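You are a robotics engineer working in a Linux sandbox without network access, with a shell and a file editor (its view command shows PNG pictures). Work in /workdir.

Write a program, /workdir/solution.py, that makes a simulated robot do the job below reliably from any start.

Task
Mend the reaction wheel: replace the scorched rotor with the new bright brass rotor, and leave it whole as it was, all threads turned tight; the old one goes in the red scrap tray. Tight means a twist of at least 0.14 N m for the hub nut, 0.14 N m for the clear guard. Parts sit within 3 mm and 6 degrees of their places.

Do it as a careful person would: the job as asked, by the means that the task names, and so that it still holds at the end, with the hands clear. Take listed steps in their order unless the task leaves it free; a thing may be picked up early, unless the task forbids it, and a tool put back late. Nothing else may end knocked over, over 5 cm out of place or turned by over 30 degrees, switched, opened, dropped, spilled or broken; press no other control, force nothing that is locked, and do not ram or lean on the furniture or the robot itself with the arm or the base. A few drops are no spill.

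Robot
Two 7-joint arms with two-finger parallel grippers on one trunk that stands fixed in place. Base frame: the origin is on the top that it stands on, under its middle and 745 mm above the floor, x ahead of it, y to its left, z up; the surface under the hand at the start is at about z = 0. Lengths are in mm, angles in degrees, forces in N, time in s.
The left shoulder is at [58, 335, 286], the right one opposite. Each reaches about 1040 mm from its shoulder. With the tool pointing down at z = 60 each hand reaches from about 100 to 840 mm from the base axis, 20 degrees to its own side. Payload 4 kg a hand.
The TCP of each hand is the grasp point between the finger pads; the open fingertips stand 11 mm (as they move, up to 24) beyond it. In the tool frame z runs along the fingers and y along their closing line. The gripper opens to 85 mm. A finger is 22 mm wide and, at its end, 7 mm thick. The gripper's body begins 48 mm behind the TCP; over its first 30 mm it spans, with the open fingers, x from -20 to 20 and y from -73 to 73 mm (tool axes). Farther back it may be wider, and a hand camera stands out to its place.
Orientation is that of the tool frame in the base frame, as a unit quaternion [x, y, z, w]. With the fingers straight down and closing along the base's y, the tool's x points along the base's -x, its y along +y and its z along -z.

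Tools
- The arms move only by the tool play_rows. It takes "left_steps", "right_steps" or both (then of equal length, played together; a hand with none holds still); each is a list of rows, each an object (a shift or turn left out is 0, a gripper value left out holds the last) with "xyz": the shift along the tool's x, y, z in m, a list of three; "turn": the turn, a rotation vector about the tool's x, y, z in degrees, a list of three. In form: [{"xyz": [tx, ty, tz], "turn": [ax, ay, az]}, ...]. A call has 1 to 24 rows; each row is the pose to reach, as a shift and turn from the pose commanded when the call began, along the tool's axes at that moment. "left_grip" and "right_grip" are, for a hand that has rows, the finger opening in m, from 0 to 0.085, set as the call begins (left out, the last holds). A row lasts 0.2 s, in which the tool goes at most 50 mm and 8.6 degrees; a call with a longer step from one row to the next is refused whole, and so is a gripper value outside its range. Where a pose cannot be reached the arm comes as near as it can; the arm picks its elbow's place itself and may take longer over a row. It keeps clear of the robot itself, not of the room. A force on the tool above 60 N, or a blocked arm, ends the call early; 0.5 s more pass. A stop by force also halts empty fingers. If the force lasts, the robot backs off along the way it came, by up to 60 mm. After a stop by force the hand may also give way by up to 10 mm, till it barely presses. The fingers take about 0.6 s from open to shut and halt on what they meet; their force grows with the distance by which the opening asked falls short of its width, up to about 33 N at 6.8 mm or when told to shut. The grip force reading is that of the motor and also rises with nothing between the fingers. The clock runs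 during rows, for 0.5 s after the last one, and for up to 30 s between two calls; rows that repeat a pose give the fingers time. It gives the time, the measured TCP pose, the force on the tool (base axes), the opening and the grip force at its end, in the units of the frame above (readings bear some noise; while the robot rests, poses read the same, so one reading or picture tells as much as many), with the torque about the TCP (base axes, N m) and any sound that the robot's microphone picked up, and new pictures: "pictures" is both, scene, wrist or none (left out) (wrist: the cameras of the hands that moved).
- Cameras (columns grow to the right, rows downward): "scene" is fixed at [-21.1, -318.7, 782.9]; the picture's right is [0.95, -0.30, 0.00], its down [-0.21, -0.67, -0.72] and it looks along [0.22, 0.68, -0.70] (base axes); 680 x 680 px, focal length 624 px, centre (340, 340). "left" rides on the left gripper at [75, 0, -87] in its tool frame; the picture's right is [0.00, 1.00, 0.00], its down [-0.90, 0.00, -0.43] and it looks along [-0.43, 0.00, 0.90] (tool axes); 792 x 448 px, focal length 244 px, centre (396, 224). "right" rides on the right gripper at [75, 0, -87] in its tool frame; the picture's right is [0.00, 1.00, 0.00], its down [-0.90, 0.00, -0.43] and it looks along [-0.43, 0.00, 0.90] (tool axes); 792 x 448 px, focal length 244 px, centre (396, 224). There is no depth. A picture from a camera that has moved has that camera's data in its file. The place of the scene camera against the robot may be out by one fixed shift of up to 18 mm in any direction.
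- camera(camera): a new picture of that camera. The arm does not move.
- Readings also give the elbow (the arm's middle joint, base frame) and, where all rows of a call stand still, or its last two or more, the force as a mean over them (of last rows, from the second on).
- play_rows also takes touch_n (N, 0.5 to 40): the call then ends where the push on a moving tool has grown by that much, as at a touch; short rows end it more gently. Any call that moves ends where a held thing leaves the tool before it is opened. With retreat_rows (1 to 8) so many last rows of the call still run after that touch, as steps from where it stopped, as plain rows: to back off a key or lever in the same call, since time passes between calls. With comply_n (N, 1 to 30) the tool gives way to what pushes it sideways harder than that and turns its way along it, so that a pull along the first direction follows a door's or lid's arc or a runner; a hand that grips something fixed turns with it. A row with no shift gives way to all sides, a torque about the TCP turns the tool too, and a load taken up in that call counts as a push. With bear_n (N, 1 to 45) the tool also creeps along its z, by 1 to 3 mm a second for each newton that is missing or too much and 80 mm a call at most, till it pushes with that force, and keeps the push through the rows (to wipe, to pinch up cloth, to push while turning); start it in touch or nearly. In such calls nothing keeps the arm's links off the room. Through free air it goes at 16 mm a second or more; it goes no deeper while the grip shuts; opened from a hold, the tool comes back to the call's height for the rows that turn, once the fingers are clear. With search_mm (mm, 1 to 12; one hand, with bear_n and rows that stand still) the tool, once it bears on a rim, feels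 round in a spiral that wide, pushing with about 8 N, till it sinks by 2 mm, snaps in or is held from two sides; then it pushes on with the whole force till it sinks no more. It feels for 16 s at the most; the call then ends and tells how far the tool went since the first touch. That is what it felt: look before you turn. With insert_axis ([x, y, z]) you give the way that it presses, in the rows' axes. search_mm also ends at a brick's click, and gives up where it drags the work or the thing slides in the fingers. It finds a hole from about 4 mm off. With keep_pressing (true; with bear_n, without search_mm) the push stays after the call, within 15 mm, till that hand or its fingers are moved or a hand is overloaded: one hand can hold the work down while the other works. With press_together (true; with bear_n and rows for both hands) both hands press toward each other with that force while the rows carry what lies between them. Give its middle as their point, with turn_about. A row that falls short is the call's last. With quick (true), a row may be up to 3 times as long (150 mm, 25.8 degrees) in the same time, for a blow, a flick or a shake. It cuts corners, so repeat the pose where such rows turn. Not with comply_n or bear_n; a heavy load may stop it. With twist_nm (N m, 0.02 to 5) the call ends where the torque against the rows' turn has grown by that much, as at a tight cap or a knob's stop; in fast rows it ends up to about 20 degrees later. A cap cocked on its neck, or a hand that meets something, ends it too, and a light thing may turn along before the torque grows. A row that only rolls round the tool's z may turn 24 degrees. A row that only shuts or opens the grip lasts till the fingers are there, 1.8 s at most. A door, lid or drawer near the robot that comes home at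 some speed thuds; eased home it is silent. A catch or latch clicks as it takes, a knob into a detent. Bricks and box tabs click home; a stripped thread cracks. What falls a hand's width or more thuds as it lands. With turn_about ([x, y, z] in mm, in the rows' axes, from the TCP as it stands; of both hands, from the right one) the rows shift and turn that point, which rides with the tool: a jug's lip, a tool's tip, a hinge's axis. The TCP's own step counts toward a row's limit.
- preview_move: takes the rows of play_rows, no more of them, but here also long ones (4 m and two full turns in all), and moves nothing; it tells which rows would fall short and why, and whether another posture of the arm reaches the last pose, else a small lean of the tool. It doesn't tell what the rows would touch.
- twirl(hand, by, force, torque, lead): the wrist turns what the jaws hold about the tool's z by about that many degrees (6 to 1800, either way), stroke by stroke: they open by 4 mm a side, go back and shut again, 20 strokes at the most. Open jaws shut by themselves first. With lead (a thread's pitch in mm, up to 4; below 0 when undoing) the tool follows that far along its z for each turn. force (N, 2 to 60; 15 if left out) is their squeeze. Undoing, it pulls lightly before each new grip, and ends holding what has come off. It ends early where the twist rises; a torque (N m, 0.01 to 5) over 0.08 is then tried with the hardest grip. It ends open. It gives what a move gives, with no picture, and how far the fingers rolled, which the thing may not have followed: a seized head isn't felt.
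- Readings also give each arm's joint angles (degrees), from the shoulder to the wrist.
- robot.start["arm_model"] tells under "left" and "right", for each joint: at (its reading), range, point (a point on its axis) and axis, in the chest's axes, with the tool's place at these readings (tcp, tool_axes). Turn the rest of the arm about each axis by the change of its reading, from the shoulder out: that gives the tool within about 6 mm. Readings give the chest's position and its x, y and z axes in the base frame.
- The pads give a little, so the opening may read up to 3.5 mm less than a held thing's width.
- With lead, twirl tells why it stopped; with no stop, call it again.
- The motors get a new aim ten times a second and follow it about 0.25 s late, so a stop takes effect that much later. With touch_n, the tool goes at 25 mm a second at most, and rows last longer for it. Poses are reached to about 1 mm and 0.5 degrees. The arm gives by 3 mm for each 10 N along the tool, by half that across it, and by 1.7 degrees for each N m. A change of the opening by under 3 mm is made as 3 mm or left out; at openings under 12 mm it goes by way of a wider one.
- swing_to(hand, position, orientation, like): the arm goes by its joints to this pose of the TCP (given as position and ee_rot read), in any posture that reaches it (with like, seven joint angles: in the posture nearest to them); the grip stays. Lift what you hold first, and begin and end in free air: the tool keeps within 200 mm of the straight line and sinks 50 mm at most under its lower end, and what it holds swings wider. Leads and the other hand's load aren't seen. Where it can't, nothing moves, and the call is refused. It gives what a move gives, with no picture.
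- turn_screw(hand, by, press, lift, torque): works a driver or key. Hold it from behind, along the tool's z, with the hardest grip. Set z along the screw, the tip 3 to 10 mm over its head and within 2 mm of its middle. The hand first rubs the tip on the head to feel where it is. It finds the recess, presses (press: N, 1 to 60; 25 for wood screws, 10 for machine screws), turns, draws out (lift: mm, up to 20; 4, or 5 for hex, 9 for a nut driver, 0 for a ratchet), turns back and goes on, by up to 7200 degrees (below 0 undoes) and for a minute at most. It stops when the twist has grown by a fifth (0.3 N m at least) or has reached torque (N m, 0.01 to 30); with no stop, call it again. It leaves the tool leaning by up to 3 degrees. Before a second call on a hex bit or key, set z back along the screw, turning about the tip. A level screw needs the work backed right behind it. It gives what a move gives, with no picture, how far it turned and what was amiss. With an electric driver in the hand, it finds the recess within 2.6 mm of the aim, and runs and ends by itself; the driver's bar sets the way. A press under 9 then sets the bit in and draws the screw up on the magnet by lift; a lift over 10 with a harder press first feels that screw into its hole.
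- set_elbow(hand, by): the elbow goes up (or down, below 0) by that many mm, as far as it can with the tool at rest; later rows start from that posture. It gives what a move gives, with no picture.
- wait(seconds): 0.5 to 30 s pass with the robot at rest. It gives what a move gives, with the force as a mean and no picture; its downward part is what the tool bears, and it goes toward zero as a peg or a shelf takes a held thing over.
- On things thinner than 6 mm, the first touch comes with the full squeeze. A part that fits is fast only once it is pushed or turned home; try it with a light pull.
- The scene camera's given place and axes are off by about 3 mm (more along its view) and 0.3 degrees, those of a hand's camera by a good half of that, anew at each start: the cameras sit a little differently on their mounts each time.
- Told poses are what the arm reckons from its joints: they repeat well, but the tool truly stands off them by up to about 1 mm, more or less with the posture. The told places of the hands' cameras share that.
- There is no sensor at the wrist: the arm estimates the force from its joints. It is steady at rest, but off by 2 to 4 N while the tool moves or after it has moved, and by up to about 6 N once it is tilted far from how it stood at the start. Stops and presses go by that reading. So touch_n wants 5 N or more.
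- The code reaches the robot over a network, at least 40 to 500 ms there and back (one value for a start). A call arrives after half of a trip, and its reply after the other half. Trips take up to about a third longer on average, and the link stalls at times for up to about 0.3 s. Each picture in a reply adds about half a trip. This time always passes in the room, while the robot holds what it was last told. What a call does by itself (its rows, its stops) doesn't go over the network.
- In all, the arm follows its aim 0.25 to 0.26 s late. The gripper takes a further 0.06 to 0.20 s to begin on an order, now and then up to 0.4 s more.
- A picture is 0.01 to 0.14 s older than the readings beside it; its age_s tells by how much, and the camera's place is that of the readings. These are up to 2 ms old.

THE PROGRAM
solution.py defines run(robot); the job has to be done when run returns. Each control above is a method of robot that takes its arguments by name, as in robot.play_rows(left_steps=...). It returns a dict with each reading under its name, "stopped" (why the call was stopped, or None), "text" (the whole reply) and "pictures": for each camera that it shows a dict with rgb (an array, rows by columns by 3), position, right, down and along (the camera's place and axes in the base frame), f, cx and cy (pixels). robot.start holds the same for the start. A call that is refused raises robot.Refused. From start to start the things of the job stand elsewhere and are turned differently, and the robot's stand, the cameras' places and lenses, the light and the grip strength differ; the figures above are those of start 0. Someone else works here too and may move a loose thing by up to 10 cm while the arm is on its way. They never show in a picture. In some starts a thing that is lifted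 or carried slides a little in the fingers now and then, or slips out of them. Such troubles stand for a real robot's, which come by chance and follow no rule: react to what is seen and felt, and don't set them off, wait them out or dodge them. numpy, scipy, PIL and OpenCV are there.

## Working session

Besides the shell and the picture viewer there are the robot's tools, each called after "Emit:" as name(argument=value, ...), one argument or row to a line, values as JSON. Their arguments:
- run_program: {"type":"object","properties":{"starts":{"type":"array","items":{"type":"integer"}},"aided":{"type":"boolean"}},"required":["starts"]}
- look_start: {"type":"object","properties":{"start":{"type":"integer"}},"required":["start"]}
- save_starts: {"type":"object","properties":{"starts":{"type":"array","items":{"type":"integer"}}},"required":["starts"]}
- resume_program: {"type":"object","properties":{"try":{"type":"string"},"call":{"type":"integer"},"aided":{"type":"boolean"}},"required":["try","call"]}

Start 0 reads:
time: 0.0
left_position: [438.9, 611.3, 291.9]
left_ee_rot: [0.001, 1.0, 0.0, 0.0]
left_wrist_force: [0.0, 0.0, 0.0]
left_wrist_torque: [0.0, 0.0, 0.0]
left_gripper_width: 85.2
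left_grip_force: 0.0
left_joint angles: [-24.1, 23.5, 19.3, 80.5, -7.8, 77.4, -136.3]
left_elbow: [212.0, 404.0, 671.0]
right_position: [376.1, 7.9, 335.4]
right_ee_rot: [0.0, 1.0, 0.001, 0.0]
right_wrist_force: [0.0, 0.0, 0.0]
right_wrist_torque: [0.0, 0.0, 0.0]
right_gripper_width: 85.2
right_grip_force: 0.0
right_joint angles: [46.6, 20.9, -0.1, 75.4, 0.0, 83.7, 133.2]
right_elbow: [167.2, -225.1, 679.2]
chest position: [0.1, -0.2, 285.9]
chest axes: [[1.0, -0.0004, 0.0], [0.0004, 1.0, 0.0], [0.0, 0.0, 1.0]]
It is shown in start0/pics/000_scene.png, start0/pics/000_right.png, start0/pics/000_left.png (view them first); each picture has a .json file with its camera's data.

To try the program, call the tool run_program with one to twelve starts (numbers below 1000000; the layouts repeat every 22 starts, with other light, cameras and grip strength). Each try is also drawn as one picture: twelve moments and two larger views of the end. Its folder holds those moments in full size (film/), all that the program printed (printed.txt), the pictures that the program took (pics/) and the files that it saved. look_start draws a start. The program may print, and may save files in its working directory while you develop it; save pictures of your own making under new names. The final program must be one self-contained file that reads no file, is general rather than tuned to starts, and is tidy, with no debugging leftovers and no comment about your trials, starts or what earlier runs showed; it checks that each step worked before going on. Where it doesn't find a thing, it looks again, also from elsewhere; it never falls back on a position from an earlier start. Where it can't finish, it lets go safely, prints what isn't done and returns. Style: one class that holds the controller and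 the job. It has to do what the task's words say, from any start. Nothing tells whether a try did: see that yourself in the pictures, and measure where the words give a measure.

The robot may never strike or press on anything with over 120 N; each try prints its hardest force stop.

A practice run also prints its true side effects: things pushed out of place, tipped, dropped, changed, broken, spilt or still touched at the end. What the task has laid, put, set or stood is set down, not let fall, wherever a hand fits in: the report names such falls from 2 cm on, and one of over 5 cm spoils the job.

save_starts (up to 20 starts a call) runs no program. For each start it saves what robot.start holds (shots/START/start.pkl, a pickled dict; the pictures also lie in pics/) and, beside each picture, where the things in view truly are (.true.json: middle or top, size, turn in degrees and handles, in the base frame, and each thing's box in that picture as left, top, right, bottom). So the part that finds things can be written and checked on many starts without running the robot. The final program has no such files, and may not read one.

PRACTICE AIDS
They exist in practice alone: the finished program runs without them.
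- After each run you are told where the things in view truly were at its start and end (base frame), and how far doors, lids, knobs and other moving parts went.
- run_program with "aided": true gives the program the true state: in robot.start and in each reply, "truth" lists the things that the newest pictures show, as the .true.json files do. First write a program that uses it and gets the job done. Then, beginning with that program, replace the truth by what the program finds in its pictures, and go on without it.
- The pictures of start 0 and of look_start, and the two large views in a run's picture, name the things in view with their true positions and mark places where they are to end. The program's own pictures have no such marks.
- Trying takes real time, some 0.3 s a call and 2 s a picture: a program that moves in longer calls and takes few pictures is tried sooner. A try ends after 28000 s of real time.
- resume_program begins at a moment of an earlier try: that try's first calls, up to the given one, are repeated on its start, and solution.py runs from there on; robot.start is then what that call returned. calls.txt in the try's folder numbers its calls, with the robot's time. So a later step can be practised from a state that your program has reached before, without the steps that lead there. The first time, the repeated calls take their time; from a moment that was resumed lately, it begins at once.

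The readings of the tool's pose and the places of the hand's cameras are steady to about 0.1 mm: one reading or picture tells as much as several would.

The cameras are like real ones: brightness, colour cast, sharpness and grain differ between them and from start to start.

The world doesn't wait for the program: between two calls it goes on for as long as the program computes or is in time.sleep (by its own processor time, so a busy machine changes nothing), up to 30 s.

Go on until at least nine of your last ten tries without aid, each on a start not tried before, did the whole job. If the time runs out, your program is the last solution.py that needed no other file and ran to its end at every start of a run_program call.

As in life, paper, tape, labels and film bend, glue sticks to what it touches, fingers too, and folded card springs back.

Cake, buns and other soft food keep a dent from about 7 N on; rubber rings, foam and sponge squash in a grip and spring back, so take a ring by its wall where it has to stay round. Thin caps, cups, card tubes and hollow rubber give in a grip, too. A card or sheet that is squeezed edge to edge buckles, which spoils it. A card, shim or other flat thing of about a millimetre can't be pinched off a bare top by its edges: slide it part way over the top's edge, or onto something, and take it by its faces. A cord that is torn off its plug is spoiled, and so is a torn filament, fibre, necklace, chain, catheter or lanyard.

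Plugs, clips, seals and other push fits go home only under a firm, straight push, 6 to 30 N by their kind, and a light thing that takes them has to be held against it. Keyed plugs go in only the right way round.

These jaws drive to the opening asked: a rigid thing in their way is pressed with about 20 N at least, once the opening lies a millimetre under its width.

```bash
cd /workdir; ls -laR . | head -50; cat start0/pics/*.json; nproc; python3 -c "import cv2, scipy, numpy, sys; print(cv2.__version__, scipy.__version__, numpy.__version__, sys.version)"
```

```text
.:
total 16
drwxr-xr-x  4 agent agent 4096 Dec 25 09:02 .
drwxr-xr-x 22 root  root  4096 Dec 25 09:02 ..
drwxr-xr-x  2 agent agent 4096 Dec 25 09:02 pics
drwxr-xr-x  3 agent agent 4096 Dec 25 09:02 start0

./pics:
total 8
drwxr-xr-x 2 agent agent 4096 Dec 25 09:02 .
drwxr-xr-x 4 agent agent 4096 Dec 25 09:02 ..

./start0:
total 12
drwxr-xr-x 3 agent agent 4096 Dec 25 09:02 .
drwxr-xr-x 4 agent agent 4096 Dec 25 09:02 ..
drwxr-xr-x 2 agent agent 4096 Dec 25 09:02 pics

./start0/pics:
total 1660
drwxr-xr-x 2 agent agent   4096 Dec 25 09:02 .
drwxr-xr-x 3 agent agent   4096 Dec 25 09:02 ..
-rw-r--r-- 1 agent agent    193 Jan  1  1970 000_left.json
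-rw-r--r-- 1 agent agent 527593 Jan  1  1970 000_left.png
-rw-r--r-- 1 agent agent    189 Jan  1  1970 000_right.json
-rw-r--r-- 1 agent agent 462071 Jan  1  1970 000_right.png
-rw-r--r-- 1 agent agent    196 Jan  1  1970 000_scene.json
-rw-r--r-- 1 agent agent 687988 Jan  1  1970 000_scene.png
{"position": [363.9, 611.2, 378.6], "right": [0.0021, 1.0, -0.0005], "down": [0.9034, -0.0017, 0.4287], "along": [0.4287, -0.0013, -0.9034], "f": 243.5, "cx": 396.0, "cy": 224.0, "age_s": 0.05}{"position": [301.1, 7.0, 423.2], "right": [0.0016, 1.0, 0.001], "down": [0.9034, -0.0018, 0.4289], "along": [0.4289, 0.0002, -0.9034], "f": 243.5, "cx": 396.0, "cy": 224.0, "age_s": 0.049}{"position": [-21.1, -318.7, 782.9], "right": [0.9525, -0.3045, 0.0], "down": [-0.2129, -0.6659, -0.7151], "along": [0.2178, 0.6811, -0.6991], "f": 623.6, "cx": 340.0, "cy": 340.0, "age_s": 0.042}2
4.12.0 1.16.1 2.3.5 3.13.15 (main, Aug  5 2026, 12:25:43) [GCC 15.3.0]
```

View /workdir/start0/pics/000_scene.png

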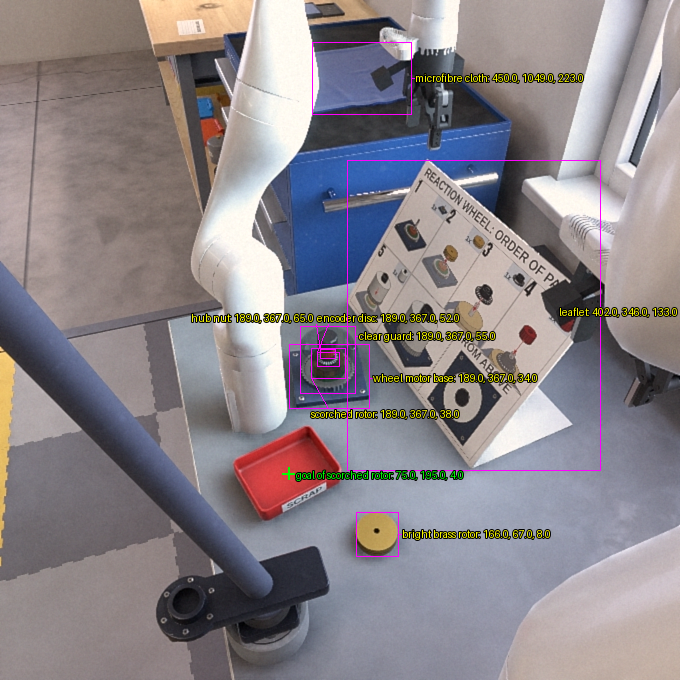

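View /workdir/start0/pics/000_right.png

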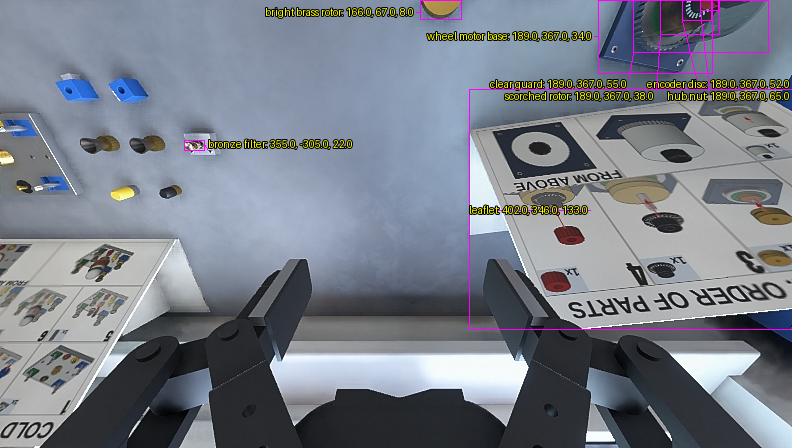

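View /workdir/start0/pics/000_left.png

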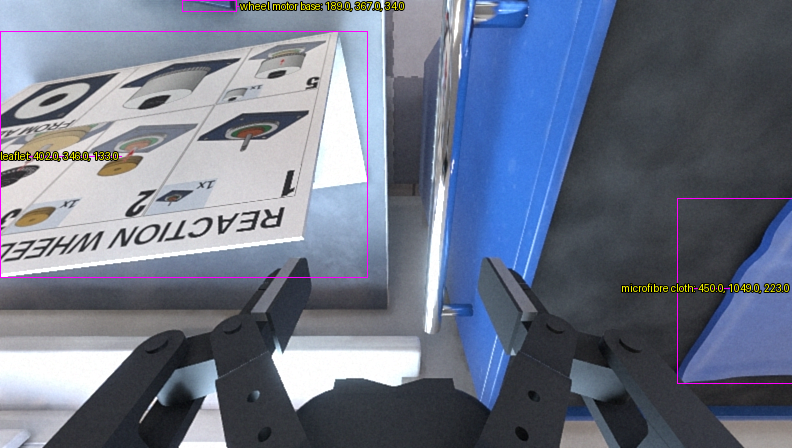

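Emit:
save_starts(
  starts=[0,1,2,3,4,5,6,7,8,9,10,11,12,13,14,15,16,17,18,19],
)

```text
shots/0: start.pkl, pics/000_scene.true.json, pics/000_right.true.json, pics/000_left.true.json
shots/1: start.pkl, pics/000_scene.true.json, pics/000_right.true.json, pics/000_left.true.json
shots/2: start.pkl, pics/000_scene.true.json, pics/000_right.true.json, pics/000_left.true.json
shots/3: start.pkl, pics/000_scene.true.json, pics/000_right.true.json, pics/000_left.true.json
shots/4: start.pkl, pics/000_scene.true.json, pics/000_right.true.json, pics/000_left.true.json
shots/5: start.pkl, pics/000_scene.true.json, pics/000_right.true.json, pics/000_left.true.json
shots/6: start.pkl, pics/000_scene.true.json, pics/000_right.true.json, pics/000_left.true.json
shots/7: start.pkl, pics/000_scene.true.json, pics/000_right.true.json, pics/000_left.true.json
shots/8: start.pkl, pics/000_scene.true.json, pics/000_right.true.json, pics/000_left.true.json
shots/9: start.pkl, pics/000_scene.true.json, pics/000_right.true.json, pics/000_left.true.json
shots/10: start.pkl, pics/000_scene.true.json, pics/000_right.true.json, pics/000_left.true.json
shots/11: start.pkl, pics/000_scene.true.json, pics/000_right.true.json, pics/000_left.true.json
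shots/12: start.pkl, pics/000_scene.true.json, pics/000_right.true.json, pics/000_left.true.json
shots/13: start.pkl, pics/000_scene.true.json, pics/000_right.true.json, pics/000_left.true.json
shots/14: start.pkl, pics/000_scene.true.json, pics/000_right.true.json, pics/000_left.true.json
shots/15: start.pkl, pics/000_scene.true.json, pics/000_right.true.json, pics/000_left.true.json
shots/16: start.pkl, pics/000_scene.true.json, pics/000_right.true.json, pics/000_left.true.json
shots/17: start.pkl, pics/000_scene.true.json, pics/000_right.true.json, pics/000_left.true.json
shots/18: start.pkl, pics/000_scene.true.json, pics/000_right.true.json, pics/000_left.true.json
shots/19: start.pkl, pics/000_scene.true.json, pics/000_right.true.json, pics/000_left.true.json
```

Emit:
save_starts(
  starts=[20,21],
)

```text
shots/20: start.pkl, pics/000_scene.true.json, pics/000_right.true.json, pics/000_left.true.json
shots/21: start.pkl, pics/000_scene.true.json, pics/000_right.true.json, pics/000_left.true.json
```

```bash
cd /workdir; ls shots/0/pics; cat shots/0/pics/000_scene.true.json; echo; python3 -c "
import pickle
s=pickle.load(open('shots/0/start.pkl','rb'))
for k,v in s.items():
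    if k=='pictures':
        for c,p in v.items(): print(c,{a:(b if a!='rgb' else b.shape) for a,b in p.items()})
    else: print(k,':',v)
"
```

```text
000_left.json
000_left.png
000_left.true.json
000_right.json
000_right.png
000_right.true.json
000_scene.json
000_scene.png
000_scene.true.json
{"time_s": 0.0, "things": [{"name": "wheel motor base", "centre": [189.0, 367.0, 34.0], "size": [120.0, 120.0, 68.0], "yaw": -99.0, "tilt": 0, "foot_top_z": [0.0, 68.0], "box": [289, 344, 369, 408]}, {"name": "bright brass rotor", "centre": [166.0, 67.0, 8.0], "size": [56.0, 56.0, 16.0], "yaw": 88.0, "tilt": 0, "foot_top_z": [0.0, 16.0], "box": [356, 512, 398, 556]}, {"name": "encoder disc", "centre": [189.0, 367.0, 52.0], "size": [36.0, 36.0, 13.0], "yaw": -99.0, "tilt": 0, "foot_top_z": [46.0, 59.0], "box": [317, 352, 339, 366]}, {"name": "hub nut", "centre": [189.0, 367.0, 65.0], "size": [24.0, 24.0, 12.0], "yaw": -99.0, "tilt": 0, "foot_top_z": [59.0, 71.0], "box": [320, 349, 335, 358]}, {"name": "clear guard", "centre": [189.0, 367.0, 55.0], "size": [90.0, 90.0, 86.0], "yaw": -99.0, "tilt": 0, "foot_top_z": [12.0, 98.0], "box": [300, 326, 355, 393]}, {"name": "scorched rotor", "centre": [189.0, 367.0, 38.0], "size": [56.0, 56.0, 16.0], "yaw": -99.0, "tilt": 0, "foot_top_z": [30.0, 46.0], "box": [311, 348, 345, 378]}, {"name": "scrap", "top": [75.0, 195.0, 4.0], "size": [124.0, 94.0], "yaw": 14.0}, {"name": "leaflet", "centre": [402.0, 346.0, 133.0], "size": [420.0, 193.0, 265.0], "yaw": -82.0, "tilt": 0, "foot_top_z": [0.0, 265.0], "box": [347, 160, 600, 470]}, {"name": "bronze filter", "centre": [355.0, -305.0, 22.0], "size": [12.0, 12.0, 36.0], "yaw": -90.0, "tilt": 0, "foot_top_z": [4.0, 40.0]}, {"name": "microfibre cloth", "centre": [450.0, 1049.0, 223.0], "corners": [[296.0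, 885.0, 223.0], [618.0, 900.0, 225.0], [610.0, 1223.0, 223.0], [287.0, 1208.0, 224.0]], "top_z": 226.0, "own_corners": [[610.0, 1223.0, 223.0], [287.0, 1208.0, 224.0], [296.0, 885.0, 223.0], [618.0, 900.0, 225.0]], "lies_open": 1.0, "box": [312, 42, 411, 114]}]}
stopped : None
text : time: 0.0
left_position: [438.9, 611.3, 291.9]
left_ee_rot: [0.001, 1.0, 0.0, 0.0]
left_wrist_force: [0.0, 0.0, 0.0]
left_wrist_torque: [0.0, 0.0, 0.0]
left_gripper_width: 85.2
left_grip_force: 0.0
left_joint angles: [-24.1, 23.5, 19.3, 80.5, -7.8, 77.4, -136.3]
left_elbow: [212.0, 404.0, 671.0]
right_position: [376.1, 7.9, 335.4]
right_ee_rot: [0.0, 1.0, 0.001, 0.0]
right_wrist_force: [0.0, 0.0, 0.0]
right_wrist_torque: [0.0, 0.0, 0.0]
right_gripper_width: 85.2
right_grip_force: 0.0
right_joint angles: [46.6, 20.9, -0.1, 75.4, 0.0, 83.7, 133.2]
right_elbow: [167.2, -225.1, 679.2]
chest position: [0.1, -0.2, 285.9]
chest axes: [[1.0, -0.0004, 0.0], [0.0004, 1.0, 0.0], [0.0, 0.0, 1.0]]
time : 0.0
left_position : [438.9, 611.3, 291.9]
left_ee_rot : [0.001, 1.0, 0.0, 0.0]
left_wrist_force : [0.0, 0.0, 0.0]
left_wrist_torque : [0.0, 0.0, 0.0]
left_gripper_width : 85.2
left_grip_force : 0.0
left_joint angles : [-24.1, 23.5, 19.3, 80.5, -7.8, 77.4, -136.3]
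left_elbow : [212.0, 404.0, 671.0]
right_position : [376.1, 7.9, 335.4]
right_ee_rot : [0.0, 1.0, 0.001, 0.0]
right_wrist_force : [0.0, 0.0, 0.0]
right_wrist_torque : [0.0, 0.0, 0.0]
right_gripper_width : 85.2
right_grip_force : 0.0
right_joint angles : [46.6, 20.9, -0.1, 75.4, 0.0, 83.7, 133.2]
right_elbow : [167.2, -225.1, 679.2]
chest position : [0.1, -0.2, 285.9]
chest axes : [[1.0, -0.0004, 0.0], [0.0004, 1.0, 0.0], [0.0, 0.0, 1.0]]
scene {'position': array([ -21.1, -318.7,  782.9]), 'right': array([ 0.9525, -0.3045,  0.    ]), 'down': array([-0.2129, -0.6659, -0.7151]), 'along': array([ 0.2178,  0.6811, -0.6991]), 'f': 623.6, 'cx': 340.0, 'cy': 340.0, 'age_s': 0.042, 'rgb': (680, 680, 3)}
right {'position': array([301.1,   7. , 423.2]), 'right': array([0.0016, 1.    , 0.001 ]), 'down': array([ 0.9034, -0.0018,  0.4289]), 'along': array([ 4.289e-01,  2.000e-04, -9.034e-01]), 'f': 243.5, 'cx': 396.0, 'cy': 224.0, 'age_s': 0.049, 'rgb': (448, 792, 3)}
left {'position': array([363.9, 611.2, 378.6]), 'right': array([ 2.1e-03,  1.0e+00, -5.0e-04]), 'down': array([ 0.9034, -0.0017,  0.4287]), 'along': array([ 0.4287, -0.0013, -0.9034]), 'f': 243.5, 'cx': 396.0, 'cy': 224.0, 'age_s': 0.05, 'rgb': (448, 792, 3)}
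arm_model : {'left': {'at': [-24.1, 23.46, 19.34, 80.46, -7.76, 77.38, -136.3], 'range': [[-175.0, 175.0], [-126.0, 126.0], [-175.0, 175.0], [2.0, 145.0], [-175.0, 175.0], [-117.0, 117.0], [-175.0, 175.0]], 'point': [[60.0, 330.0, -128.3], [57.8, 334.9, 0.0], [131.6, 374.9, 193.0], [212.3, 404.4, 385.2], [363.7, 540.1, 338.8], [438.6, 611.4, 315.7], [438.7, 611.3, 148.3]], 'axis': [[0.0, 0.0, -1.0], [-0.4084, 0.9128, 0.0], [0.3634, 0.1626, 0.9174], [-0.6627, 0.7372, 0.1318], [0.706, 0.6737, -0.2183], [-0.6903, 0.7235, 0.0001], [0.0001, 0.0002, -1.0]], 'slides': [False, False, False, False, False, False, False], 'tcp': [438.7, 611.3, 6.2], 'tool_axes': [[-1.0, 0.0008, -0.0001], [0.0008, 1.0, 0.0002], [0.0001, 0.0002, -1.0]]}, 'right': {'at': [46.64, 20.85, -0.13, 75.37, 0.0, 83.7, 133.21], 'range': [[-175.0, 175.0], [-126.0, 126.0], [-175.0, 175.0], [2.0, 145.0], [-175.0, 175.0], [-117.0, 117.0], [-175.0, 175.0]], 'point': [[60.0, -330.0, -128.3], [63.9, -333.7, 0.0], [120.0, -283.6, 196.6], [166.7, -224.8, 393.2], [304.0, -69.5, 370.6], [376.0, 7.4, 359.1], [375.9, 7.8, 191.7]], 'axis': [[0.0, 0.0, 1.0], [-0.7271, 0.6865, 0.0], [-0.2444, -0.2588, -0.9345], [-0.7285, 0.685, 0.0008], [-0.6809, -0.7243, 0.1085], [-0.7285, 0.685, 0.0008], [-0.0003, -0.0015, 1.0]], 'slides': [False, False, False, False, False, False, False], 'tcp': [376.0, 8.0, 49.6], 'tool_axes': [[-1.0, 0.0004, -0.0003], [0.0004, 1.0, 0.0015], [0.0003, 0.0015, -1.0]]}}
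```

```bash
cd /workdir; mkdir -p tmp; python3 -c "
import pickle,json,numpy as np,cv2
ims=[]
for i in range(22):
    s=pickle.load(open(f'shots/{i}/start.pkl','rb'))
    t=json.load(open(f'shots/{i}/pics/000_scene.true.json'))
    print(i,s['left_position'],s['right_position'],s['pictures']['scene']['position'],s['pictures']['scene']['along'], s['chest position'] if 'chest position' in s else '')
    im=s['pictures']['scene']['rgb'][:,:,::-1].copy()
    cv2.putText(im,str(i),(10,40),0,1.4,(0,0,255),3)
    ims.append(im)
ims+= [np.zeros_like(ims[0])]*2
for k in range(4):
    g=ims[6*k:6*k+6]
    cv2.imwrite(f'tmp/sheet{k}.png',np.vstack([np.hstack(g[:3]),np.hstack(g[3:])]))
"
```

```text
0 [438.9, 611.3, 291.9] [376.1, 7.9, 335.4] [ -21.1 -318.7  782.9] [ 0.2178  0.6811 -0.6991] [0.1, -0.2, 285.9]
1 [363.6, 516.9, 364.2] [372.2, 50.8, 325.2] [-195.1  417.8 1318.9] [ 0.2868 -0.1078 -0.9519] [0.0, 0.0, 285.9]
2 [454.9, -66.7, 383.2] [376.7, -501.7, 366.9] [496.8 289.9 720.9] [-0.4343 -0.646  -0.6278] [0.1, 0.2, 285.9]
3 [410.7, 512.1, 280.5] [375.6, 10.1, 302.2] [ 398.9 1097.2  445.7] [-0.2689 -0.8918 -0.3638] [-0.0, -0.2, 285.8]
4 [394.6, 598.8, 341.4] [374.9, 32.8, 253.1] [-121.8  112.5 1061.1] [ 0.2111 -0.0061 -0.9774] [0.0, 0.1, 285.7]
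5 [442.6, 484.5, 297.1] [373.1, 50.1, 333.4] [-104.   241.   926.1] [ 3.135e-01 -8.000e-04 -9.496e-01] [-0.1, -0.1, 285.8]
6 [360.1, 513.5, 346.0] [374.5, 35.2, 320.0] [ -12.4  231.5 1014.1] [ 0.1195 -0.0871 -0.989 ] [-0.0, -0.1, 286.0]
7 [411.0, 450.5, 295.5] [376.1, 13.4, 306.7] [109.  636.  930.6] [ 0.2078 -0.3608 -0.9092] [0.1, 0.1, 285.8]
8 [450.7, 634.3, 302.2] [375.6, 18.7, 332.9] [ -54.4  737.3 1348.1] [ 0.1731 -0.3628 -0.9156] [-0.1, -0.0, 285.9]
9 [361.6, 103.5, 370.8] [484.1, -246.6, 280.5] [ 276.5 -157.9 1016.9] [-0.1279  0.0565 -0.9902] [0.1, -0.0, 285.9]
10 [455.0, -67.9, 365.6] [448.1, -513.0, 311.0] [ 288.3 -508.7 1047.2] [-0.1809  0.1433 -0.973 ] [0.0, 0.0, 285.8]
11 [451.5, 501.6, 307.2] [373.0, 49.9, 327.5] [-11.1 294.5 951.7] [ 0.2122  0.0052 -0.9772] [-0.1, 0.1, 285.8]
12 [384.2, 552.0, 310.2] [371.6, 53.1, 315.5] [-470.   106.8  648.4] [ 0.7495  0.3069 -0.5865] [0.0, 0.1, 285.8]
13 [455.7, -61.9, 362.1] [386.7, -502.3, 350.5] [ 460.4 -192.2  990.7] [-0.3144 -0.0187 -0.9491] [0.0, -0.2, 285.8]
14 [407.0, 633.0, 286.4] [371.1, 59.4, 253.1] [-94.9 292.8 939.9] [ 0.2885  0.0981 -0.9524] [-0.1, 0.1, 285.9]
15 [419.5, 623.9, 323.4] [374.6, 35.1, 382.9] [ 395.9 1059.7  626.5] [-0.1786 -0.8394 -0.5134] [-0.1, 0.1, 285.7]
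16 [433.3, 467.3, 330.8] [376.3, 9.9, 332.1] [ 125.9  613.3 1030.9] [ 0.1004 -0.1575 -0.9824] [-0.0, -0.1, 285.9]
17 [435.7, 613.2, 296.5] [372.5, 55.0, 288.3] [ -20.4    5.1 1038. ] [ 0.2308  0.2131 -0.9494] [-0.1, -0.1, 285.8]
18 [404.3, 442.6, 350.4] [375.9, 12.8, 300.3] [ 632.7 1122.3  904.2] [-0.3269 -0.6777 -0.6587] [0.0, 0.1, 285.8]
19 [396.0, 546.8, 297.5] [373.4, 46.0, 338.9] [ 415.7 1208.   878.2] [-0.1475 -0.7699 -0.6208] [0.1, 0.3, 285.7]
20 [412.3, 579.2, 298.9] [375.6, 25.8, 381.7] [-374.6  358.3  757.4] [ 0.6943 -0.0231 -0.7193] [-0.1, -0.1, 285.8]
21 [368.4, 507.6, 335.0] [374.5, 31.8, 307.4] [ 311.2 1094.  1046.1] [-0.0718 -0.6552 -0.752 ] [0.0, -0.0, 285.8]
```

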